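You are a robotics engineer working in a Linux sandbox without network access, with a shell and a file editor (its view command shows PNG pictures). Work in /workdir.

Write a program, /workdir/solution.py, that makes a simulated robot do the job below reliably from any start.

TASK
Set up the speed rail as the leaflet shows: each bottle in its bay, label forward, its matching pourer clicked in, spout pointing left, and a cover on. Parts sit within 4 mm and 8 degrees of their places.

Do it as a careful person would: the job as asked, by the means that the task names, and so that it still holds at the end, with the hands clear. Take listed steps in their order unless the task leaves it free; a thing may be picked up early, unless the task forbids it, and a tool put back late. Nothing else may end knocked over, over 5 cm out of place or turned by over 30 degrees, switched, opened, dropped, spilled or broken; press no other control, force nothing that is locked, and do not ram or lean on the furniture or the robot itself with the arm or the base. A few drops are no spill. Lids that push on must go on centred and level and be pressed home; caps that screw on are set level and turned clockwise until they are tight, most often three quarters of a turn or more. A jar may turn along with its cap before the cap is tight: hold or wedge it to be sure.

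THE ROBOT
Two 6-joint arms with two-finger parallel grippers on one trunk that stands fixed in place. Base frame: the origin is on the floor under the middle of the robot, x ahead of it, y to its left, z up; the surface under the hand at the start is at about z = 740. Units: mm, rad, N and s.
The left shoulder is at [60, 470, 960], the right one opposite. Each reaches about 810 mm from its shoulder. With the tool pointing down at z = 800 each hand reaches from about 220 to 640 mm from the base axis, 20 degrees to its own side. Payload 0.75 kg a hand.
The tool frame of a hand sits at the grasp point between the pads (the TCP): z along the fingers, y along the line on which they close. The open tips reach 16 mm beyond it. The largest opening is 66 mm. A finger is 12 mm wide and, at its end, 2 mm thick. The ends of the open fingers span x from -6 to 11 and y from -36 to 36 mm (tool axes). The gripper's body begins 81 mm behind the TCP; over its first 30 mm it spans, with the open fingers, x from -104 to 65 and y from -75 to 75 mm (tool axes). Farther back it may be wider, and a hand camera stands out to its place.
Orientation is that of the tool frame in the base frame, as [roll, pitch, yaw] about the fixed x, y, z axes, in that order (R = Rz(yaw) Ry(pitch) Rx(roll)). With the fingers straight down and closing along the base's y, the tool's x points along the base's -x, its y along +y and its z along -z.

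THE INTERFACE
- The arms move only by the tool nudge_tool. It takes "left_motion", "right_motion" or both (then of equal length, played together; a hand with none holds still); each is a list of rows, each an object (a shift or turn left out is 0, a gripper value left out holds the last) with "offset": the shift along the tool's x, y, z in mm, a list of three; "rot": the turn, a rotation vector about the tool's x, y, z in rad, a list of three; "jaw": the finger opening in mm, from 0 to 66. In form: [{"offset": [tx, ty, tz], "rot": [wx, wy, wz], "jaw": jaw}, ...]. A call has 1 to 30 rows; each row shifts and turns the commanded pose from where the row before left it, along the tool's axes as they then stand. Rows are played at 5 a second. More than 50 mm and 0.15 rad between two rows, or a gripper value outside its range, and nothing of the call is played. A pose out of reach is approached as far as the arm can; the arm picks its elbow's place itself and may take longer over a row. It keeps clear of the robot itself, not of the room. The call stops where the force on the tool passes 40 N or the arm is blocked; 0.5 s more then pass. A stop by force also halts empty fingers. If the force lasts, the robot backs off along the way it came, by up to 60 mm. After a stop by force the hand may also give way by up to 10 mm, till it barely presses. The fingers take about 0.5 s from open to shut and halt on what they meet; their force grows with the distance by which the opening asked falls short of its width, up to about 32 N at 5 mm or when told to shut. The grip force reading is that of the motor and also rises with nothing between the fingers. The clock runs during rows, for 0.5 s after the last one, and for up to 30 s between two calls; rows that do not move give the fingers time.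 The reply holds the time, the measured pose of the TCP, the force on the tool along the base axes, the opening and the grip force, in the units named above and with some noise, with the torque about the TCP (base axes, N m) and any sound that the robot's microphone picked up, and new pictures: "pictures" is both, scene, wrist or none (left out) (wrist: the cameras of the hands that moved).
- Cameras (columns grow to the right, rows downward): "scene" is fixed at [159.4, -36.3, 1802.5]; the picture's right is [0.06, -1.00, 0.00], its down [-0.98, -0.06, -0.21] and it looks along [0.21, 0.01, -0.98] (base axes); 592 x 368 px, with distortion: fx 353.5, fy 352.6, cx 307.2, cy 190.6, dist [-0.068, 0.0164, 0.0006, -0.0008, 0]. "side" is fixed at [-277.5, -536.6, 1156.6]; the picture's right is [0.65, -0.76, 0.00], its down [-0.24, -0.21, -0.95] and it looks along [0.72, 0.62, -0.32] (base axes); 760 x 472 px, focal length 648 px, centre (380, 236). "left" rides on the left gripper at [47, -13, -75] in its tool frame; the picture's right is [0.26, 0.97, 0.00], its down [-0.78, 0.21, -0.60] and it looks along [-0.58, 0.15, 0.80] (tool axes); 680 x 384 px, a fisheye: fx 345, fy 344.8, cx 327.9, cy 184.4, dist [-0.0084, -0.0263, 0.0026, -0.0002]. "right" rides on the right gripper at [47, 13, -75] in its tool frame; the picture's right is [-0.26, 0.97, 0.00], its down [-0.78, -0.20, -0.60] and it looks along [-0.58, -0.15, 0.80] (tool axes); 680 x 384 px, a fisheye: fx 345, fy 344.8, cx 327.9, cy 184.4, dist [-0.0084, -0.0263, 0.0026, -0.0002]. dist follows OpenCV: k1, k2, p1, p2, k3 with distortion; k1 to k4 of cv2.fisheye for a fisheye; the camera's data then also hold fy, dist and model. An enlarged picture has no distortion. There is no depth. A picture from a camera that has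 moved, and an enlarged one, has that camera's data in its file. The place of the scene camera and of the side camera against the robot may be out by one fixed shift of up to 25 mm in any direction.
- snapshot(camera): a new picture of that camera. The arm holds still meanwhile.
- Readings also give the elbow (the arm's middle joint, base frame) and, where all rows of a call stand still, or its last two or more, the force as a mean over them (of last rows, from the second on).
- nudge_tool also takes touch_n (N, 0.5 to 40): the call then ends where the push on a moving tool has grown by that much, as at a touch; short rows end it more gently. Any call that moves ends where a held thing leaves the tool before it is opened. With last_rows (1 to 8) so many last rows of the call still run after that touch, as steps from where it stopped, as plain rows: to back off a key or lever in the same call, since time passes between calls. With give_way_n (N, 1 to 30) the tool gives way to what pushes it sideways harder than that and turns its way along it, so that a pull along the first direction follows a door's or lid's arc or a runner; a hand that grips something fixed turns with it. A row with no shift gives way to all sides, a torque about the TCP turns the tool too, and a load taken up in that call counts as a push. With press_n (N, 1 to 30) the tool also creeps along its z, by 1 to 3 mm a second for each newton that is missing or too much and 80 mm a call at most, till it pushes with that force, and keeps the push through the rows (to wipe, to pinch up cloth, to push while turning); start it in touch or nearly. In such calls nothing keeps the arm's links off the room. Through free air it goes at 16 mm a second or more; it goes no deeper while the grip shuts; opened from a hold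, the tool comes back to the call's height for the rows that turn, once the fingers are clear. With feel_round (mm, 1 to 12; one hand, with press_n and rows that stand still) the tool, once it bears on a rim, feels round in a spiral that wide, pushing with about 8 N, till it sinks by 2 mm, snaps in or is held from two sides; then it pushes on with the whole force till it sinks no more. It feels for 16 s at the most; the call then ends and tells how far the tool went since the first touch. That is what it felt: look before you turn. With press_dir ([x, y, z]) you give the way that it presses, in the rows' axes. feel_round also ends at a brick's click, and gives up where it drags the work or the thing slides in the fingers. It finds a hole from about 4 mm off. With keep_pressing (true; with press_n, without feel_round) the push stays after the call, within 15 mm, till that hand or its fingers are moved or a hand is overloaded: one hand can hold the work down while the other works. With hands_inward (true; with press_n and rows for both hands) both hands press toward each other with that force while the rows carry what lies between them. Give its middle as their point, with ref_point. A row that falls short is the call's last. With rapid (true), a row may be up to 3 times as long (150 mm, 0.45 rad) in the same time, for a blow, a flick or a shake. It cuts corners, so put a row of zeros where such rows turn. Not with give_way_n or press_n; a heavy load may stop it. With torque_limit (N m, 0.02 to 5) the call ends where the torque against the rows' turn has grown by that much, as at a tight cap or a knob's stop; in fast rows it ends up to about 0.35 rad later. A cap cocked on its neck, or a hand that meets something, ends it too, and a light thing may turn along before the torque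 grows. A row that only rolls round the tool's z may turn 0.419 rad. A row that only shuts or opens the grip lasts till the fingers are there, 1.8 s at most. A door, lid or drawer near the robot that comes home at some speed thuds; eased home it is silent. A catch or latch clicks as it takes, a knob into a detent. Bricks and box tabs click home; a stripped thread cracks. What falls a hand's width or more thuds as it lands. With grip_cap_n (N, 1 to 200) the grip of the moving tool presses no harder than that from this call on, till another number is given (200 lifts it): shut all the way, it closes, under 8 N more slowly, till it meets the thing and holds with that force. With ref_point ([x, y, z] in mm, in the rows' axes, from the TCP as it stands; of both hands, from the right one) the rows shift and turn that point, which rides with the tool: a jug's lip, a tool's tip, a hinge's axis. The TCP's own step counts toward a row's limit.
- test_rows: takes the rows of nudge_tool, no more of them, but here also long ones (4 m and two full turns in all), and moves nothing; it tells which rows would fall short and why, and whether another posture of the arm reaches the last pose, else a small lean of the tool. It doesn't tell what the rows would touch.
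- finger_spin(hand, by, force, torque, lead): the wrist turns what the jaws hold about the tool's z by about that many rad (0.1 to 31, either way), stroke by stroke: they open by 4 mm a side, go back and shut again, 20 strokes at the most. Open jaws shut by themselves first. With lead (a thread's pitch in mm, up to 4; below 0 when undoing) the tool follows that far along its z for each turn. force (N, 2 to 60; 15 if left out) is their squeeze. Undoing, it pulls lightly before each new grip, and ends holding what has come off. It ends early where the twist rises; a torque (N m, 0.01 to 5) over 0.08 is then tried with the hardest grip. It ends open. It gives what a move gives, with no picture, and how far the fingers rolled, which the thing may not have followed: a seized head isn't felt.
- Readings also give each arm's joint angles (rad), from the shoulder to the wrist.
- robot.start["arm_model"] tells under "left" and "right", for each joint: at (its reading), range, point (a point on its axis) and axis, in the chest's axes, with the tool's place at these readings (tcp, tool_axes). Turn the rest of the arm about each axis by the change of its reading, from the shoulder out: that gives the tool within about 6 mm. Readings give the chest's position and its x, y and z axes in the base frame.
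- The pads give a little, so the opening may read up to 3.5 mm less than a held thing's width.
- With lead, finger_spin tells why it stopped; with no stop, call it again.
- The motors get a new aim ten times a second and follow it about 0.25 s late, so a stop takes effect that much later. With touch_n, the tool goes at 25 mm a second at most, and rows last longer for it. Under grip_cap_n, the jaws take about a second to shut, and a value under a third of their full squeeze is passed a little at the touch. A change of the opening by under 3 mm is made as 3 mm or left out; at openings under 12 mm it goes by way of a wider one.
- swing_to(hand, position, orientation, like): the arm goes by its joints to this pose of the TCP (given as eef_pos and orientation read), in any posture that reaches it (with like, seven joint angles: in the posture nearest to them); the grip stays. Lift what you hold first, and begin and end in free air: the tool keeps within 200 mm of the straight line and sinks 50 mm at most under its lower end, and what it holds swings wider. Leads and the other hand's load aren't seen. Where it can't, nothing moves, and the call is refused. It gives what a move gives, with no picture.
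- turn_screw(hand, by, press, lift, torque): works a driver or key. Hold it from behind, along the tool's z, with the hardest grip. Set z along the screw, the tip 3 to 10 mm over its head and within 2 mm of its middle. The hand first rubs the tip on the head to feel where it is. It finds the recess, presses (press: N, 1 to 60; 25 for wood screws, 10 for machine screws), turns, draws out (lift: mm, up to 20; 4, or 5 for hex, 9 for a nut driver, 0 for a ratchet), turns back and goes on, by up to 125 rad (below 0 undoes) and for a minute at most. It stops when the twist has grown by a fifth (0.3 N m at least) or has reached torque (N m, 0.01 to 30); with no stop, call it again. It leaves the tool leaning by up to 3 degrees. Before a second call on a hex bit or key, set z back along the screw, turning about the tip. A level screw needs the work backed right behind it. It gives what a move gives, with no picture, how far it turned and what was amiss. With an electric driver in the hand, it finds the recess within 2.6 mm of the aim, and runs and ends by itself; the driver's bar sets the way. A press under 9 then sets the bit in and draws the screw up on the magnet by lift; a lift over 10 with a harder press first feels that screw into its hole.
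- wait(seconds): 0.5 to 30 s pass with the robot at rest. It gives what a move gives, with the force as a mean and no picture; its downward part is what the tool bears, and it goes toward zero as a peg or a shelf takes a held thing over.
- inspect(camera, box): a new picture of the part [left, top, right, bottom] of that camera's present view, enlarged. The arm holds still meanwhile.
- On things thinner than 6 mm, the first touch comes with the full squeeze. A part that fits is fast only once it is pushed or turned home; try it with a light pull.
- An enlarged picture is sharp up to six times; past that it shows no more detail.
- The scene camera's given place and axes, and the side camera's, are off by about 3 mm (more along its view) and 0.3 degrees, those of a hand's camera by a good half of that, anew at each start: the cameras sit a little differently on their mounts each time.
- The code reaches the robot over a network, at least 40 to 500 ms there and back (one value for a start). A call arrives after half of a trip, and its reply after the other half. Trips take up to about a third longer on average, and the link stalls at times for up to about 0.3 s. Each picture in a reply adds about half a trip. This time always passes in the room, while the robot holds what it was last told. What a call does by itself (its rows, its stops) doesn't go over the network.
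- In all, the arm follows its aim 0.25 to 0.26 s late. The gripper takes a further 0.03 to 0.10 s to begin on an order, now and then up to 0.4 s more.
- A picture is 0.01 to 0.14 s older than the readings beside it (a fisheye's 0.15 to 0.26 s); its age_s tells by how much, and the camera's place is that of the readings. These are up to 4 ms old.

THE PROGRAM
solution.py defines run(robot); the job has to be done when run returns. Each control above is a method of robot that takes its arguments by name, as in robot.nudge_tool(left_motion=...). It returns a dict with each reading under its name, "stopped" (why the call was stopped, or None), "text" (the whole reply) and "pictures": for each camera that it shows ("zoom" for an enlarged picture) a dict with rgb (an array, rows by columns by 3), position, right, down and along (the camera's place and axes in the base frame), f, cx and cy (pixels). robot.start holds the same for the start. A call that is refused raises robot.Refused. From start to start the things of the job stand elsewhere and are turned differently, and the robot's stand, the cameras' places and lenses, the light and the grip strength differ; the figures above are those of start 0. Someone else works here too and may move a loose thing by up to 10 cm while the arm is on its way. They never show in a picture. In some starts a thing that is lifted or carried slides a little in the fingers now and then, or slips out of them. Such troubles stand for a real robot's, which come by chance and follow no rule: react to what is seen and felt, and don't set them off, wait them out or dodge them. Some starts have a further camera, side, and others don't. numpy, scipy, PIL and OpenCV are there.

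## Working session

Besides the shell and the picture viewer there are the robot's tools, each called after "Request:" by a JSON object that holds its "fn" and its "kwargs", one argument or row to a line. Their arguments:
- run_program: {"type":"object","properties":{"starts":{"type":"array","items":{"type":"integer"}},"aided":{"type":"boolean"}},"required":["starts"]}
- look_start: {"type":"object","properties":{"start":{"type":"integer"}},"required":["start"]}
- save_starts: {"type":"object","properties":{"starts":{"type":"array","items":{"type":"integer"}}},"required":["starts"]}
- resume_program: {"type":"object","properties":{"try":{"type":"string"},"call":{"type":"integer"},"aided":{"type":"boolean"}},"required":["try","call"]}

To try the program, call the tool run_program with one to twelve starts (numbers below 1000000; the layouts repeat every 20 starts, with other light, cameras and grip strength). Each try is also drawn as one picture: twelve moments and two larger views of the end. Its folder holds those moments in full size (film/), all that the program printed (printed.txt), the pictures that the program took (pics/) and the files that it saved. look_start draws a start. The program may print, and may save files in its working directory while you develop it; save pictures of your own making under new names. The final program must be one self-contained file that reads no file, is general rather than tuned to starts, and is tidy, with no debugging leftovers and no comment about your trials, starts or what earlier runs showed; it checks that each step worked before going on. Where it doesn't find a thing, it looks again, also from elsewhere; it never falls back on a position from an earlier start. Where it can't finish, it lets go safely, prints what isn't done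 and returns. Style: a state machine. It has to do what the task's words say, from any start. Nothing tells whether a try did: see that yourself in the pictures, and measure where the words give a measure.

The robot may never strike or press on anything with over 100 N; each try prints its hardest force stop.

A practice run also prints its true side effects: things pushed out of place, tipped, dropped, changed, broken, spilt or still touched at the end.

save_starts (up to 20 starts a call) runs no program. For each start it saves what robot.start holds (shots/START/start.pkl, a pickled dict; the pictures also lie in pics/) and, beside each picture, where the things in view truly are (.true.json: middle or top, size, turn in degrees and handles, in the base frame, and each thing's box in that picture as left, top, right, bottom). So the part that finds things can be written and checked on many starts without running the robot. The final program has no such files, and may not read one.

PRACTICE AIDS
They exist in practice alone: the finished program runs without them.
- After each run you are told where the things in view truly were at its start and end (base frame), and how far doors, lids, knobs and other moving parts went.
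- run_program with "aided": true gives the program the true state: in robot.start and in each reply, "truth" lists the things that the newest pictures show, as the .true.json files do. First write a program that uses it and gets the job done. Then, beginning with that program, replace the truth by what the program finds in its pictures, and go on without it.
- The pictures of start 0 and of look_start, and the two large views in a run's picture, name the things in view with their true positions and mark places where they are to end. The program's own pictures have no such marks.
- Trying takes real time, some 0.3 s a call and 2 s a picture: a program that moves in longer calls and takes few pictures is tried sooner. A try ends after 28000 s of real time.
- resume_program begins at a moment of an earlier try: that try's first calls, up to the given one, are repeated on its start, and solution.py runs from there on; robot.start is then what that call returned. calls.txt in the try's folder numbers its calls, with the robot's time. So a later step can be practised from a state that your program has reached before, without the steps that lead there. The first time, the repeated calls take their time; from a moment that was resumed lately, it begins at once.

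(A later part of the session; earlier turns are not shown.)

```bash
cd /workdir; cat src/30_arm.py src/35_calibration.py
```

```text
# ---------------------------------------------------------------------- arms

UPPER_ARM = np.array([59.55, 0.0, 300.0])
FOREARM, HAND = 300.0, 199.7
JOINT_RANGE = np.array([[-3.054, 3.054], [-1.815, 1.221], [0.035, 3.107],
                        [-3.054, 3.054], [-1.832, 2.199], [-3.054, 3.054]])
JOINT_STIFFNESS = np.array([43.0, 265.0, 227.0, 10.4, 37.0, 10.4])   # N m / rad
JOINT_LOAD = np.array([0.0, 11.0, 7.0, 0.0, 1.0, 0.0])   # N at the hand's middle, as which each joint sags
JOINT_FRICTION = np.array([2.5, 2.5, 3.0, 5.0, 3.5, 3.5]) / 1000   # rad, and half of the sag on top
OPEN, BACK_OFF = 66, 60.0


class Trouble(Exception):
    """A step did not work."""


class Blocked(Trouble):
    """The arm stopped short."""


def tool_axes(heading, lean):
    """Fingers down and leaning towards the heading, with the camera on the near side."""
    return about_z(heading) @ about_y(-lean) @ np.diag([-1.0, 1.0, -1.0])


def stance(pose):
    """Heading and lean of a tool pose."""
    heading = math.atan2(-pose.R[0, 1], pose.R[1, 1])
    return heading, math.atan2(pose.R[:, 2] @ radial(heading), -pose.R[2, 2])


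def between(a, b, share):
    return a.varied(share * b.since(a))


def backed(pose, by=BACK_OFF):
    return pose.shifted(-by * pose.R[:, 2])


def finger_points(opening):
    """Points on the two fingers, in the tool's frame."""
    points = []
    for z in (15.5, 10, 4, -3, -10, -18, -26, -34, -42, -50, -60, -72):
        back, front, inner, outer = (np.interp(z, (-72, -50, -30, 15.5), edge) for edge in (
            (-15, -25, -18, -2), (24, 32, 25, 8), (4.5, 4.5, 3, 0), (26, 26, 20, 2)))
        for x in np.linspace(back, front, 2 + int((front - back) / 9)):
            points += [(x, inner, z), (x, (inner + outer) / 2, z), (x, outer, z)]
    points = np.array(points) + [0, opening / 2, 0]
    return points, points * [1, -1, 1]


def zoom_box(centre, half, size):
    """A box of these half sides round the centre, pushed inside a picture of this size."""
    half = np.floor(half * min(1.0, *(size / 2 / half)))
    centre = np.clip(np.round(centre), half, size - half)
    return [int(value) for value in (*(centre - half), *(centre + half))]


class Arm:
    """One arm: its kinematics, the errors of its readings and camera, and its moves."""

    def __init__(self, robot, name):
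        self.robot, self.name = robot, name
        self.side = 1 if name == "left" else -1
        self.shoulder = np.array([60.0, 470.0 * self.side, 960.0])
        self.errors = np.zeros(12)   # six joint offsets, then a twist of the camera's mount
        self.drift = np.zeros(6)     # which way each joint was last driven, from -1 to 1
        self.lag = np.zeros(6)       # added to the joints' aims for what their model leaves out
        self.held = self.in_hand = None   # the part in the hand, and its pose in the tool's frame
        self.snapped = False
        self.take(robot.start)
        self.aim = self.reading
        self.lens = robot.start["pictures"][name]
        axes = np.array([self.lens[key] for key in ("right", "down", "along")]).T
        self.mount = self.reading.inverse() @ Pose(self.lens["position"], axes)

    # kinematics

    def chain(self, q):
        """The tool's pose, and a point on each joint's axis with that axis."""
        spin = -self.side
        waist = about_z(spin * q[0])
        upper = waist @ about_y(q[1])
        fore = upper @ about_y(q[2])
        rolled = fore @ about_z(spin * q[3])
        bent = rolled @ about_y(q[4])
        elbow = self.shoulder + upper @ UPPER_ARM
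        wrist = elbow + FOREARM * fore[:, 2]
        points = np.array([self.shoulder, self.shoulder, elbow, wrist, wrist, wrist])
        axes = np.array([spin * UP, waist[:, 1], waist[:, 1], spin * fore[:, 2], rolled[:, 1], spin * bent[:, 2]])
        return Pose(wrist + HAND * bent[:, 2], bent @ about_z(spin * q[5])), points, axes

    def jacobian(self, q, point):
        _, points, axes = self.chain(q)
        return np.r_[np.cross(axes, point - points).T, axes.T]

    def solve(self, pose):
        """The joint angles for a tool pose, or None."""
        x, y, z = pose.p - HAND * pose.R[:, 2] - self.shoulder
        upper, kink = math.hypot(*UPPER_ARM), math.atan2(UPPER_ARM[0], UPPER_ARM[2])
        cosine = (x * x + y * y + z * z - upper ** 2 - FOREARM ** 2) / (2 * upper * FOREARM)
        if abs(cosine) > 1:
            return None
        waist, elbow = math.atan2(y, x), math.acos(cosine)
        fore = math.atan2(math.hypot(x, y), z) - math.atan2(FOREARM * math.sin(elbow), upper + FOREARM * cosine) + elbow
        wrist = (about_z(waist) @ about_y(fore)).T @ pose.R
        spin = -self.side
        return np.array([spin * waist, fore - elbow - kink, elbow + kink, spin * math.atan2(wrist[1, 2], wrist[0, 2]),
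                         math.acos(max(-1.0, min(1.0, wrist[2, 2]))), spin * math.atan2(wrist[2, 1], -wrist[2, 0])])

    def leeway(self, q):
        """How far (rad) the joints stay from their ends, a straight elbow and a straight wrist."""
        if q is None:
            return -1.0
        read = q - self.errors[:6]
        return min((read - JOINT_RANGE[:, 0]).min(), (JOINT_RANGE[:, 1] - read).min(),
                   0.5 * (read[2] - 0.58), read[4] - 0.15, 1.8 - abs(read[3]))

    def camera(self, q, errors):
        """Where the camera truly is at the joint readings q."""
        return self.chain(q + errors[:6])[0] @ self.mount.varied(errors[6:])

    # readings

    def take(self, reply):
        read = {key[len(self.name) + 1:]: value for key, value in reply.items() if key.startswith(self.name + "_")}
        self.reading = Pose(read["eef_pos"], Rotation.from_euler("xyz", read["orientation"]).as_matrix())
        self.force = np.array(read["contact_force"])
        self.opening, self.squeeze = read["gripper_width"], read["grasp_force"]
        self.snapped |= any(sound in reply["text"] for sound in ("snap", "click"))
        q = np.delete(read["joint angles"], 2)
        weights = np.array([1, 1, 1, 200, 200, 200])   # the pose reads finer than the angles do
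        system = np.r_[self.jacobian(q, self.reading.p) * weights[:, None], 100 * np.eye(6)]
        misfit = np.r_[self.reading.since(self.chain(q)[0]) * weights, np.zeros(6)]
        self.q_read = q + np.linalg.lstsq(system, misfit, rcond=None)[0]

    @property
    def q(self):
        return self.q_read + self.errors[:6]

    @property
    def pose(self):
        return self.chain(self.q)[0]

    def viewpoint(self, point, heading, lean, distance, aside=0.0):
        """The tool pose that puts the point into the camera's picture, clear of the fingers."""
        axes = tool_axes(heading, lean)
        sight = unit(np.array([-0.4, 0.15 * self.side, 1]) if not aside else np.array([-0.3, aside, 1]))
        return Pose(point - axes @ (self.mount.p + distance * sight), axes)

    def load(self):
        """Points on the outside of the held part, in the tool's frame."""
        return self.in_hand(self.held.kind.hull()) if self.held else np.zeros((0, 3))

    def grips(self):
        """Whether the fingers still have the held part between them."""
        return bool(self.held) and self.opening > 2

    def grips_well(self):
        return abs(self.opening - self.held.kind.width) < 2.5

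    def look(self, point, radius):
        """An enlarged picture of a ball round the point, with the fingers masked."""
        camera = self.camera(self.q_read, self.errors)
        x, y, z = local = camera.inverse()(point)
        pixel = self.lens["f"] * math.atan2(math.hypot(x, y), z) * unit(local[:2]) + [self.lens["cx"], self.lens["cy"]]
        half = max(40.0, self.lens["f"] * math.atan2(radius, norm(local)))
        box = zoom_box(pixel, np.full(2, half), np.array(self.lens["rgb"].shape[1::-1]))
        picture = self.robot.inspect(camera=self.name, box=box)["pictures"]["zoom"]
        view = View(picture, camera @ (self.chain(self.q_read)[0] @ self.mount).inverse())
        for finger in finger_points(self.opening):
            view.mask(self.pose(finger), 1.5 * view.scale(self.pose.p))
        return view

    # moves

    def orders(self, poses, press):
        """The poses to ask for so that the tool gets to these, and presses its part down there (N)."""
        orders, last = [], self.q
        for pose in poses:
            q = self.solve(pose)
            if q is None:
                raise Blocked("out of reach")
            self.drift, last = np.clip(self.drift + (q - last) / 0.005, -1, 1), q
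            sag = JOINT_LOAD * self.jacobian(q, backed(pose, 130).p)[2] / JOINT_STIFFNESS / 1000
            give = self.jacobian(q, pose(self.in_hand.p) if self.held else pose.p)[2] / JOINT_STIFFNESS / 1000
            sag += self.held.kind.weight * give if self.held else 0
            friction = self.drift * (JOINT_FRICTION + 0.5 * np.abs(sag) * (JOINT_LOAD > 5))
            orders.append(self.chain(q + sag - press * give + friction + self.lag - self.errors[:6])[0])
        return orders

    def rows(self, orders):
        """Rows from the present aim through the orders, and the aim after each.

        A stretched arm goes slowly, for there the joints' friction reads as a large force.
        """
        rows, aims, aim = [], [], self.aim
        for order in orders:
            step, pace = order.since(aim), np.interp(self.solve(order)[2], (0.7, 1.3), (10, 70))
            wrist_step = norm(backed(order, HAND).p - backed(aim, HAND).p)
            count = max(1, math.ceil(max(norm(step[:3]) / 48, norm(step[3:]) / 0.145, wrist_step / pace)))
            for _ in range(count):
                rows.append({"offset": (step[:3] / count @ aim.R).tolist(), "rot": (step[3:] / count @ aim.R).tolist()})
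                aim = aim.varied(step / count)
                aims.append(aim)
        return rows, aims

    def send(self, rows, aim, **options):
        reply, width = self.robot.nudge_tool(**{self.name + "_motion": rows}, **options), self.opening
        self.take(reply)
        self.aim = aim
        if reply["stopped"] or "out of reach" in reply["text"]:
            self.drift, self.lag = np.zeros(6), np.zeros(6)
            self.aim = self.orders([self.pose], 0)[0]
            raise Blocked(reply["stopped"] or "the arm fell short")
        if self.held and abs(self.opening - width) > 2.5:
            raise Trouble(f"the {self.held} has slipped")

    def follow(self, poses, jaw=None, press=0.0):
        """Move through the tool poses, a row for each."""
        rows, aims = self.rows(self.orders(poses, press))
        if jaw is not None:
            rows[0]["jaw"] = jaw
        for first in range(0, len(rows), 30):
            self.send(rows[first:first + 30], aims[first:first + 30][-1])

    def glide(self, goal, step=10.0, start=None):
        """Move straight to the goal at about `step` mm a row."""
        start = start or self.pose
        way = goal.since(start)
        count = max(1, math.ceil(max(norm(way[:3]), 300 * norm(way[3:])) / step))
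        self.follow([between(start, goal, (k + 1) / count) for k in range(count)])

    def learn_lag(self, goal, gain=1.0):
        self.lag = np.clip(self.lag + gain * (self.solve(goal) - self.q), -0.035, 0.035)

    def settle(self, goal, within=1.0, tries=6):
        """Work off what friction leaves between the tool and the goal."""
        for _ in range(tries):
            if norm((self.pose.p - goal.p) * [1, 1, 0.5]) < within:
                return
            self.learn_lag(goal, 0.6)
            self.follow([goal])

    def creep(self, start, goal, step=15.0):
        """Move straight to the goal in stages, learning at each what friction takes on this way."""
        stages = [between(start, goal, share) for share in np.linspace(0, 1, 1 + math.ceil(norm(goal.p - start.p) / step))]
        for last, stage in itertools.pairwise(stages):
            self.glide(stage, 8, last)
            if norm(self.pose.p - stage.p) > 12:
                raise Blocked("something is in the way")
            self.learn_lag(stage, 0.5)

    def lower(self, goal, above, entry):
        """Come down to the goal, giving way sideways from the entry's height on; tells whether it got there."""
        heights = np.linspace(entry, 0, 1 + math.ceil(entry / 9))
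        self.settle(goal.shifted(above * UP), 2.5, 3)
        self.creep(goal.shifted(above * UP), goal.shifted(entry * UP), 7)
        self.settle(goal.shifted(entry * UP), 1.1, 3)
        note("entry", self.pose.p - goal.p - entry * UP)
        for last, height in itertools.pairwise(heights):
            self.glide(goal.shifted(height * UP), 4, goal.shifted(last * UP))
            note("  down", height, self.pose.p - goal.p - height * UP, self.force, sound())
            if self.pose.p[2] - goal.p[2] > height + 9:
                return False
        return True

    def rest(self, rows=1):
        self.send([{}] * rows, self.aim)

    def grip(self, opening, force=200):
        self.send([{"jaw": opening}, {}, {}], self.aim, grip_cap_n=force)

    def swing(self, order):
        """Go by the joints to a pose as the arm reads it; this also makes the aim known exactly."""
        q = self.solve(order)
        self.take(self.robot.swing_to(hand=self.name, position=order.p.tolist(), like=np.insert(q, 2, 0).tolist(),
                                      orientation=Rotation.from_matrix(order.R).as_euler("xyz").tolist()))
        self.aim, self.lag = order, np.zeros(6)


# --------------------------------------------------------------- calibration

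class Calibration:
    """Finds the joint offsets, the cameras' errors and the rail's place from pictures of the rail."""

    ARM_DOUBT = [0.012] * 3 + [0.07] * 3 + [1.8] * 3 + [0.003] * 3
    DOUBT = np.array([15, 15, 0.05] + [12] * 3 + [0.005] * 3 + 2 * ARM_DOUBT)
    LOOSE = [30, 30, 30, 0.08, 0.08, 0.08]

    def __init__(self, arms, scene_view, rail):
        self.arms, self.first_rail = arms, upright([*rail.p[:2], RAIL_TOP], rail.heading)
        self.errors = np.zeros(len(self.DOUBT))   # rail, scene camera, each arm
        self.sightings = [(None, None, scene_view)]
        self.readings = [self.read(self.sightings[0], fit(scene_view, RAIL, rail, self.LOOSE))]
        self.solve()

    def rail(self, errors=None):
        x, y, angle = (self.errors if errors is None else errors)[:3]
        return self.first_rail.varied(np.array([x, y, 0, 0, 0, angle]))

    def scene_correction(self, errors=None):
        pivot = Pose(self.first_rail.p)
        return pivot.varied((self.errors if errors is None else errors)[3:9]) @ pivot.inverse()

    def share(self, arm, errors):
        return errors[9:21] if arm is self.arms[0] else errors[21:]

    def camera(self, sighting, errors):
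        arm, q, view = sighting
        if arm is None:
            return self.scene_correction(errors) @ view.given
        return arm.camera(q, self.share(arm, errors)) @ (arm.chain(q)[0] @ arm.mount).inverse() @ view.given

    def read(self, sighting, match):
        """The camera as seen from the rail, with the weight that this measurement deserves."""
        camera = sighting[2].camera
        seen = match.pose.inverse() @ camera
        lever = np.eye(6)
        lever[:3, 3:] = np.cross(np.eye(3), camera.p - match.pose.p).T
        axes = np.kron(np.eye(2), match.pose.R.T) @ lever
        doubt = axes @ np.linalg.inv(match.firmness + 1e-6 * np.eye(6)) @ axes.T
        return seen, np.linalg.inv(np.linalg.cholesky(doubt + np.diag([0.2] * 3 + [0.0006] * 3) ** 2))

    def misfits(self, errors):
        from_rail = self.rail(errors).inverse()
        return np.array([weight @ (from_rail @ self.camera(sighting, errors)).since(seen)
                         for sighting, (seen, weight) in zip(self.sightings, self.readings)])

    def solve(self):
        trust = np.ones(len(self.sightings))
        for _ in range(5):
            misfits = self.misfits(self.errors)
            slopes = np.array([((self.misfits(self.errors + 1e-4 * probe) - misfits) * trust[:, None]).ravel() / 1e-4
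                               for probe in np.diag(self.DOUBT)]).T
            system = slopes.T @ slopes + np.eye(len(self.DOUBT))
            pull = slopes.T @ (misfits * trust[:, None]).ravel() + self.errors / self.DOUBT
            self.errors = self.errors - self.DOUBT * np.linalg.solve(system, pull)
            trust = 1 / np.sqrt(1 + (norm(self.misfits(self.errors)) / 5) ** 2)
        for arm in self.arms:
            arm.errors = self.share(arm, self.errors).copy()

    def add(self, arm, view):
        """Take in a hand's picture of the rail, if the rail can be made out in it."""
        turns = np.radians([0] if self.count(arm) > 1 else [-6, -3, 0, 3, 6])
        match = find(view, RAIL, self.rail(), 35 if self.count(arm) else 70, 5, self.LOOSE, turns)
        view.edge_maps.clear()
        if match.support("hole") > 0.5 and match.support() > 0.55 and match.met.sum() > 40:
            self.sightings.append((arm, arm.q_read, view))
            self.readings.append(self.read(self.sightings[-1], match))
            self.solve()
        return match

    def refine(self):
        for k, sighting in enumerate(self.sightings):
            sighting[2].camera = self.camera(sighting, self.errors)
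            self.readings[k] = self.read(sighting, fit(sighting[2], RAIL, self.rail(), self.LOOSE, 1.5))
        self.solve()

    def count(self, arm):
        """How many of this arm's pictures agree with the result."""
        agree = norm(self.misfits(self.errors)) < 8
        return sum(ok for ok, sighting in zip(agree, self.sightings) if sighting[0] is arm)
```

```bash
cd /workdir; cat src/40_bench.py src/50_plan.py
```

```text
# ----------------------------------------------------------------- the bench

DECK = (-126, 0, 0, 300, 900, 0, 845)   # the robot's own deck and arm bases, as solids
ARM_BASES = [(60, y, 0, 0, 0, 80, 1030) for y in (470, -470)]


def gaps(points, solids):
    """Distances from points to upright solids (x, y, heading, half x, half y, rounding, top)."""
    x, y, heading, half_x, half_y, rounding, top = np.array(solids, np.float32).T
    points = points.astype(np.float32)[..., None]
    dx, dy, above = points[..., 0, :] - x, points[..., 1, :] - y, points[..., 2, :] - top
    along = np.maximum(np.abs(dx * np.cos(heading) + dy * np.sin(heading)) - half_x, 0)
    across = np.maximum(np.abs(dy * np.cos(heading) - dx * np.sin(heading)) - half_y, 0)
    beside = np.sqrt(along ** 2 + across ** 2) - rounding
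    return np.sqrt(np.maximum(beside, 0) ** 2 + np.maximum(above, 0) ** 2) + np.minimum(np.maximum(beside, above), 0)


def slab(pose, x, y, half_x, half_y, top):
    return (*pose([x, y, 0])[:2], pose.heading, half_x, half_y, 0, top)


def corners(solid):
    x, y, heading, half_x, half_y, rounding, top = solid
    out = radial(np.radians(np.arange(15, 360, 30.0)))
    rim = upright((x, y, 0), heading)(np.sign(out) * [half_x, half_y, 0] + rounding * out)
    return np.r_[rim + TABLE * UP, rim + top * UP]


class Bench:
    """Where everything stands, as the overhead camera finds it."""

    LEVEL = [10, 10, 0.3, 0.003, 0.003, 0.05]   # the doubt about something that stands on the table

    def __init__(self, robot):
        self.robot = robot
        self.correction = Pose()
        self.rail = self.leaflet = self.block = None
        self.false_alarms = []   # places where a closer look did not bear out a find
        self.parts = [Part(kind, bay) for kind in (BOTTLE, POURER, COVER) for bay in range(len(DRINKS))]

    def of(self, kind):
        return [part for part in self.parts if part.kind is kind]

    def goal(self, part):
        """Where the part belongs: in its bay, or on the part under it."""
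        kind = part.kind
        if kind is BOTTLE:
            place = self.rail([0, BAY_PITCH * (2 - part.bay), 0])
        else:
            place = self.under(part).pose.p
        return upright([*place[:2], kind.seat], self.rail.heading + (kind.facing or 0))

    def under(self, part):
        return self.of(BOTTLE if part.kind is POURER else POURER)[part.bay]

    def stack(self, part):
        """The part and those that share its bay."""
        return [other for other in self.parts if other is part or part.in_bay and other.in_bay and other.bay == part.bay]

    def holes(self):
        return [self.block([0, HOLE_PITCH * k, 0]) for k in range(-2, 3)] if self.block else []

    def fixtures(self):
        solids = [slab(self.rail, 0, 0, 40, 215, RAIL_TOP), slab(self.rail, 0, 0, 12, 235, TABLE + 8),
                  slab(self.rail, 0, 930, 400, 500, TABLE + 110)]   # the last is the set next door
        for share in np.arange(8) / 8:
            solids.append(slab(self.leaflet, LEAFLET_DEPTH, 0, LEAFLET_DEPTH * (1 - share), LEAFLET_WIDTH / 2,
                               TABLE + LEAFLET_HEIGHT * (share + 1 / 8)))
        return solids + ([slab(self.block, 0, 0, 22, 128, BLOCK_TOP)] if self.block else [])

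    def solids(self, without=()):
        standing = [part for part in self.parts if part.pose and part not in without]
        return [DECK, *ARM_BASES, (0, 0, 0, 2000, 2000, 0, TABLE), *self.fixtures(),
                *(solid for part in standing for solid in part.kind.solids(part.pose.p))]

    # looking from above

    def look(self, point, radius):
        whole = View(self.robot.start["pictures"]["scene"], self.correction)
        half = radius * whole.scale(point) * whole.size / whole.size[1]
        box = zoom_box(whole.project(point), np.maximum(half, whole.size / 12), whole.size)
        return View(self.robot.inspect(camera="scene", box=box)["pictures"]["zoom"], self.correction)

    def find_rail(self):
        middle = upright([500, 0, RAIL_TOP])
        loose = [20, 20, 20, 0.006, 0.006, 0.05]
        for radius, turns in ((340, 10), (480, 40)):
            match = find(self.look(middle.p, radius), RAIL, middle, 0.7 * radius, 6, loose, np.radians(range(-turns, turns + 1, 2)))
            view = self.look(match.pose.p, 230)
            match = fit(view, RAIL, match.pose, loose, 10)
            if match.support() > 0.4:
                self.rail = match.pose
                return view
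        raise Trouble("the rail is not in sight")

    def find_leaflet(self):
        behind = self.rail @ Pose([130, 0, TABLE - RAIL_TOP])
        view = self.look(behind([80, 0, 130]), 330)
        match = find(view, LEAFLET, behind, 130, 7, [20, 20, 5, 0.01, 0.03, 0.1], np.radians(range(-20, 21, 2)))
        self.leaflet = upright(match.pose.p, match.pose.heading) if match.support() > 0.4 else behind.shifted([-50, 0, 0])

    def find_block(self):
        if self.block:
            view = self.look(self.block.p, 160)
            match = find(view, BLOCK, self.block, 14, 2, self.LEVEL, np.radians([-3, -1.5, 0, 1.5, 3]))
        if not self.block or match.support("side") < 0.5 or match.support("seat") < 0.25:
            front = self.rail @ Pose([-150, 50, BLOCK_TOP - RAIL_TOP])
            view = self.look(front.p, 330)
            view.mask(corners(self.fixtures()[0]))
            view.mask(corners(slab(self.rail, -390, 0, 100, 500, TABLE)))
            match = find(view, BLOCK, front, 270, 6, self.LEVEL, np.radians(range(-60, 61, 4)), 5)
            view = self.look(match.pose.p, 160)
            match = find(view, BLOCK, match.pose, 14, 2, self.LEVEL, np.radians([-3, -1.5, 0, 1.5, 3]))
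        found = match.support("side") > 0.4 and match.support("seat") > 0.2
        self.block = upright([*match.pose.p[:2], BLOCK_TOP], match.pose.heading) if found else None
        return view

    def standing(self, kind, views, count):
        """The best matches for parts that stand on the table, each with the picture that shows it."""
        grid = self.rail(np.array([(x, y, TABLE - RAIL_TOP) for x in range(-280, 260, 3) for y in range(-390, kind.leftmost, 3)]))
        middles = grid + kind.grip / 2 * UP
        owners = np.argmin([np.abs(view.project(middles) / view.size - 0.5).max(1) for view in views], 0)
        scores = np.zeros(len(grid))
        for k in np.unique(owners):
            scores[owners == k] = search(views[k], kind.plain, Pose(), grid[owners == k], 3)
        scores *= 0.75 ** np.sum([norm(grid - place) < 15 for place in self.false_alarms], 0)
        found = [(views[owners[k]], fit(views[owners[k]], kind.plain, Pose(grid[k]), self.LEVEL, 4))
                 for k in best_places(scores, grid, count + 2, 2 * kind.bulk[0][0] - 4) if scores[k] > kind.least_score]
        return [(view, match) for view, match in found if match.support() > kind.least_support][:count]

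    def assign(self, parts, found):
        """Tell which match is which part, by colour and by where the parts stood before."""
        costs = np.zeros((len(found), len(parts)))
        for row, (view, match) in zip(costs, found):
            row += [min(norm(match.pose.p - part.pose.p), 100) / 1e4 if part.pose else 0.01 for part in parts]
            if parts[0].kind is not COVER:
                row += parts[0].kind.colour_misfits(view, match.pose)[[part.bay for part in parts]]
        matches = {parts[column]: found[row][1] for row, column in zip(*linear_sum_assignment(costs))}
        for part in parts:
            if part not in matches:
                part.pose = part.pose if part.hidden else None
            elif not part.pose or norm((matches[part].pose.p - part.pose.p)[:2]) > 6:
                part.pose, part.doubt, part.studied = upright(matches[part].pose.p), math.pi, False
                if part.kind is not COVER:
                    view = self.look(part.pose([0, 0, part.kind.grip / 2]), 80)
                    place = fit(view, part.kind.plain, part.pose, self.LEVEL, 2).pose.p
                    heading, part.doubt = part.kind.turn_of(view, upright(place), part.bay)
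                    part.pose = upright(place, heading)

    def survey(self, views=None, parts=None):
        """Find the parts that are not in the rail yet from above, or only these parts in these pictures."""
        parts = parts or [part for part in self.parts if not part.in_bay]
        sought = {kind: [part for part in parts if part.kind is kind] for kind in (BOTTLE, POURER, COVER)}
        if not views:
            view = self.find_block()
            pourers = [find(view, POURER.plain, Pose(hole), 5, 1.2, self.LEVEL) for hole in self.holes()]
            self.assign(sought[POURER], [(view, match) for match in pourers if match.support("flange") > 0.45])
            views = [self.look(self.rail([x, y, 0]), 170) for x in (-180, 0, 180) for y in (-260, 30, 320)]
        for kind in (BOTTLE, COVER):
            if sought[kind]:
                known = [part for part in self.parts if part.pose and part not in sought[kind]]
                hiding = [solid for part in known if kind is COVER or part.kind is BOTTLE for solid in part.kind.solids(part.pose.p)]
                for view, solid in itertools.product(views, self.fixtures()[:2] + self.fixtures()[3:] + hiding):
                    view.mask(corners(solid))
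                self.assign(sought[kind], self.standing(kind, views, len(sought[kind])))


# ------------------------------------------------------------------ planning

LEANS = np.radians([0, 12, 24, 34, 44, 54])
HEADINGS = np.radians(np.arange(0, 360, 10))
SHIFTED = (np.arange(len(HEADINGS))[:, None] + np.arange(len(HEADINGS))) % len(HEADINGS)
MOVE_COST, NO_WAY = 8.0, 1000.0
HAND_BALLS = np.array([(x, y, -85.5, 13) for x in (-4, 13) for y in range(-64, 65, 16)]
                      + [(46, y, -85, 18) for y in (-20, 0, 20)]
                      + [(-14, 0, -114, 30), (-50, 0, -112, 24), (-80, 0, -110, 32)]
                      + [(-10, 0, z, 42) for z in (-150, -180, -210)])


def hand_balls(opening, stride=1):
    """The hand as centres and radii in the tool's frame."""
    fingers = np.concatenate(finger_points(opening))[::stride]
    return np.r_[fingers, HAND_BALLS[:, :3]], np.r_[np.full(len(fingers), stride - 1.0), HAND_BALLS[:, 3]]


def stance_pose(values):
    return Pose(values[:3], tool_axes(*values[3:]))


class Router:
    """Finds free ways for one arm. Its nodes are x, y, z, heading and lean."""

    METRIC = np.array([1, 1, 1, 200, 200])

    def __init__(self, arm, solids, opening):
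        self.arm, self.solids = arm, solids
        centres, radii = hand_balls(opening, 4)
        self.centres, self.radii = np.r_[centres, arm.load()], np.r_[radii, np.zeros(len(arm.load()))]

    def node(self, pose):
        heading, lean = stance(pose)
        bearing = math.atan2(*(pose.p - self.arm.shoulder)[1::-1])
        return np.array([*pose.p, bearing + wrap(heading - bearing), lean])

    def room(self, pose):
        """The joints' leeway, and the arm's distance from each solid."""
        q = self.arm.solve(pose)
        room = (gaps(pose(self.centres), self.solids) - self.radii[:, None]).min(0)
        if q is not None:
            forearm = np.linspace(*self.arm.chain(q)[1][2:4], 7)
            room = np.minimum(room, gaps(forearm, self.solids).min(0) - 50)
        return self.arm.leeway(q), room

    def route(self, start, goal):
        ends = np.array([self.node(start), self.node(goal)])
        limits = [self.room(stance_pose(end)) for end in ends]
        for margin in (45, 22, 10):
            def free(node):
                leeway, room = self.room(stance_pose(node))
                eased = [limit[1] - 1 + 0.3 * max(0, norm(node[:3] - end[:3]) - 50) for end, limit in zip(ends, limits)]
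                return leeway > min(0.09, *(limit[0] - 0.01 for limit in limits)) and (room > np.minimum(margin, np.minimum(*eased))).all()

            nodes = self.search(np.array([*ends, *filter(free, self.detours(ends))]), free)
            if nodes is not None:
                return nodes
        raise Blocked("no free way")

    def detours(self, ends):
        random = np.random.default_rng(0)
        raised = [end + [0, 0, rise, 0, 0] for end in ends for rise in (40, 80, 130, 190, 260)]
        shares = random.uniform(-0.1, 1.1, (120, 1))
        scattered = ends[0] + shares * (ends[1] - ends[0]) + random.normal(size=(120, 5)) * [70, 70, 0, 0.4, 0.2]
        scattered[:, 2] = random.uniform(ends[:, 2].min(), 1150, 120)
        if self.arm.held:
            scattered[:, 4] = ends[:, 4].mean()
        return np.r_[raised, scattered]

    def search(self, nodes, free):
        """The shortest way from the first node to the second; legs are checked only as needed."""
        lengths = norm((nodes[:, None] - nodes) * self.METRIC)
        costs, checked = lengths + 60, set()
        for _ in range(250):
            before = dijkstra(costs, indices=1, return_predecessors=True)[1]
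            if before[0] < 0:
                break
            way = [0]
            while way[-1] != 1:
                way.append(before[way[-1]])
            for a, b in itertools.pairwise(way):
                if (a, b) not in checked:
                    steps = np.linspace(nodes[a], nodes[b], int(lengths[a, b] / 15) + 2)[1:-1]
                    if not all(map(free, [*steps[2::4], *np.delete(steps, np.s_[2::4], 0)])):
                        costs[a, b] = costs[b, a] = np.inf
                        break
                    checked.add((a, b))
            else:
                return nodes[way]
        return None


class Station:
    """A place for a part, and how well each arm can hold the part there at each lean and heading."""

    def __init__(self, arms, kind, place, groups, shunned, offset=0.0):
        self.place, self.offset = place, offset
        holds = [kind.hold(Pose(place), heading + offset, lean) for lean in LEANS for heading in HEADINGS]
        centres, radii = hand_balls(kind.opening)
        effort = np.full((len(arms), len(holds)), NO_WAY)
        for (a, arm), (k, hold) in itertools.product(enumerate(arms), enumerate(holds)):
            q = arm.solve(hold)
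            if arm.leeway(q) > 0.04:
                leeway = min(arm.leeway(arm.solve(pose)) for pose in (hold, backed(hold), hold.shifted(kind.lift * UP)))
                heading, lean = stance(hold)
                if leeway > 0.04:
                    effort[a, k] = (0.2 / leeway) ** 2 + 12 * (lean - 0.25) ** 2
                if place[0] < 330 and (gaps(arm.chain(q - arm.errors[:6])[0](centres), [DECK])[:, 0] < radii + 5).any():
                    effort[a, k] += 40
                for other, pose in shunned:
                    if other is arm and norm(pose.p - hold.p) < 30 and norm(pose.since(hold)[3:]) < 0.35:
                        effort[a, k] += 25
        self.effort = effort.reshape(len(arms), len(LEANS), -1)
        usable = np.flatnonzero(effort.min(0) < NO_WAY)
        hands = np.array([np.r_[holds[k](centres), backed(holds[k])(centres[::3])] for k in usable])
        room = np.full((len(groups), len(holds)), 99.0)
        for row, solids in zip(room, groups):
            near = [solid for solid in solids if gaps(place - 300 * UP, [solid])[0] < 300]
            if near and len(usable):
                row[usable] = (gaps(hands, near).min(2) - np.r_[radii, radii[::3]]).min(1)
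            if solids is not groups[0] and near and gaps(place - 300 * UP, near).min() < kind.bulk[0][0] + 2:
                row[:] = 0
        self.room = room.reshape(len(groups), len(LEANS), -1)

    def costs(self, groups):
        room = self.room[groups].min(0)
        return (self.effort + np.where(room > 1.5, (14 / np.maximum(room, 1.5)) ** 2, NO_WAY)).reshape(-1, len(HEADINGS))


class Move:
    """One trip of a part: the arm, its stance at the start, and the part's pose at the end."""

    def __init__(self, part, arm, heading, lean, target, to_bay):
        self.part, self.arm, self.heading, self.lean = part, arm, heading, lean
        self.target, self.to_bay = target, to_bay
        self.origin, self.from_bay = part.pose, part.in_bay
        self.seated = None   # the tool's pose with the part set down
        self.pressed, self.setbacks = False, 0

    def hold(self):
        return self.part.kind.hold(self.part.pose, self.heading, self.lean)


class Planner:
    """Chooses the order of the parts of one kind, and the moves that bring each to its place.

    A part may have to be set down on the way, to change hands or to be turned further.
    The solids come in groups: what stays, each part where it is, each part where it belongs.
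    """

    def __init__(self, bench, arms, parts, shunned):
        self.bench, self.arms, self.parts, self.kind = bench, arms, parts, parts[0].kind
        self.goals = [bench.goal(part) for part in parts]
        places = [part.pose.p for part in parts] + [goal.p for goal in self.goals]
        groups = [bench.solids(without=parts)] + [self.kind.solids(place) for place in places]
        offsets = [0] * len(parts) + [goal.heading - part.pose.heading for part, goal in zip(parts, self.goals)]
        stations = [Station(arms, self.kind, place, groups, shunned, offset)
                    for place, offset in itertools.zip_longest(places + self.spots(), offsets, fillvalue=0)]
        self.stations, self.stops = stations[:len(places)], stations[len(places):]
        self.order = functools.cache(self.order)

    def spots(self):
        """Places to set a part down in between."""
        if self.kind is POURER:
            return self.bench.holes()
        grid = self.bench.rail(np.array([(x, y, TABLE - RAIL_TOP) for x in range(-225, -60, 10) for y in range(-300, 300, 10)]))
        solids = [solid for solid in self.bench.solids() if solid[-1] > TABLE]
        free = gaps(grid, solids).min(1) - self.kind.bulk[0][0]
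        stretch = np.max([norm((grid - arm.shoulder)[:, :2]) for arm in self.arms], 0)
        scores = np.where(free > 14, 500 + np.minimum(free, 45) - 0.4 * stretch, 0)
        return [grid[k] for k in best_places(scores, grid, 6, 45) if scores[k] > 0]

    def trip(self, k, left):
        """The cost of getting part k to its goal while these parts are left, and the first move."""
        count = len(self.parts)
        groups = [0] + [1 + j if j in left else 1 + count + j for j in range(count) if j != k]
        stations = [self.stations[count + k], self.stations[k], *self.stops]
        costs = np.array([station.costs(groups) for station in stations])
        turning = MOVE_COST + 0.3 * np.abs(wrap(HEADINGS))
        legs = (costs[:, None, :, None] + costs[:, :, SHIFTED]).min((2, 4)) + turning   # from, to, turn
        if self.kind is POURER:
            legs[0] = NO_WAY   # it is not set into its bottle in between
        rest = np.full((len(stations), len(HEADINGS)), NO_WAY)   # by station and turn so far
        rest[0, :1 if self.kind.facing else None] = 0
        for _ in range(2):
            rest = np.minimum(rest, (legs[:, :, None] + rest[:, SHIFTED]).min((1, 3)))
        stop, shift = np.unravel_index((legs[1] + rest).argmin(), rest.shape)
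        grip, step = np.unravel_index((costs[1] + costs[stop][:, SHIFTED[shift]]).argmin(), costs[1].shape)
        target = upright(stations[stop].place, self.parts[k].pose.heading + HEADINGS[shift] + stations[stop].offset)
        move = Move(self.parts[k], self.arms[grip // len(LEANS)], HEADINGS[step], LEANS[grip % len(LEANS)], target,
                    stop == 0 or stop == 1 and self.parts[k].in_bay)
        return min(NO_WAY, legs[1, stop, shift] + rest[stop, shift]), move

    def order(self, left):
        """The least total cost for the parts left, the cost of the first of them, and its first move."""
        options = []
        for k in left:
            cost, move = self.trip(k, left)
            later = self.order(left - {k})[0] if len(left) > 1 else 0
            options.append((cost + 0.999 * later, cost, move))
        return min(options, key=lambda option: option[0])

    def first_move(self):
        _, cost, move = self.order(frozenset(range(len(self.parts))))
        return move if cost < NO_WAY else None
```

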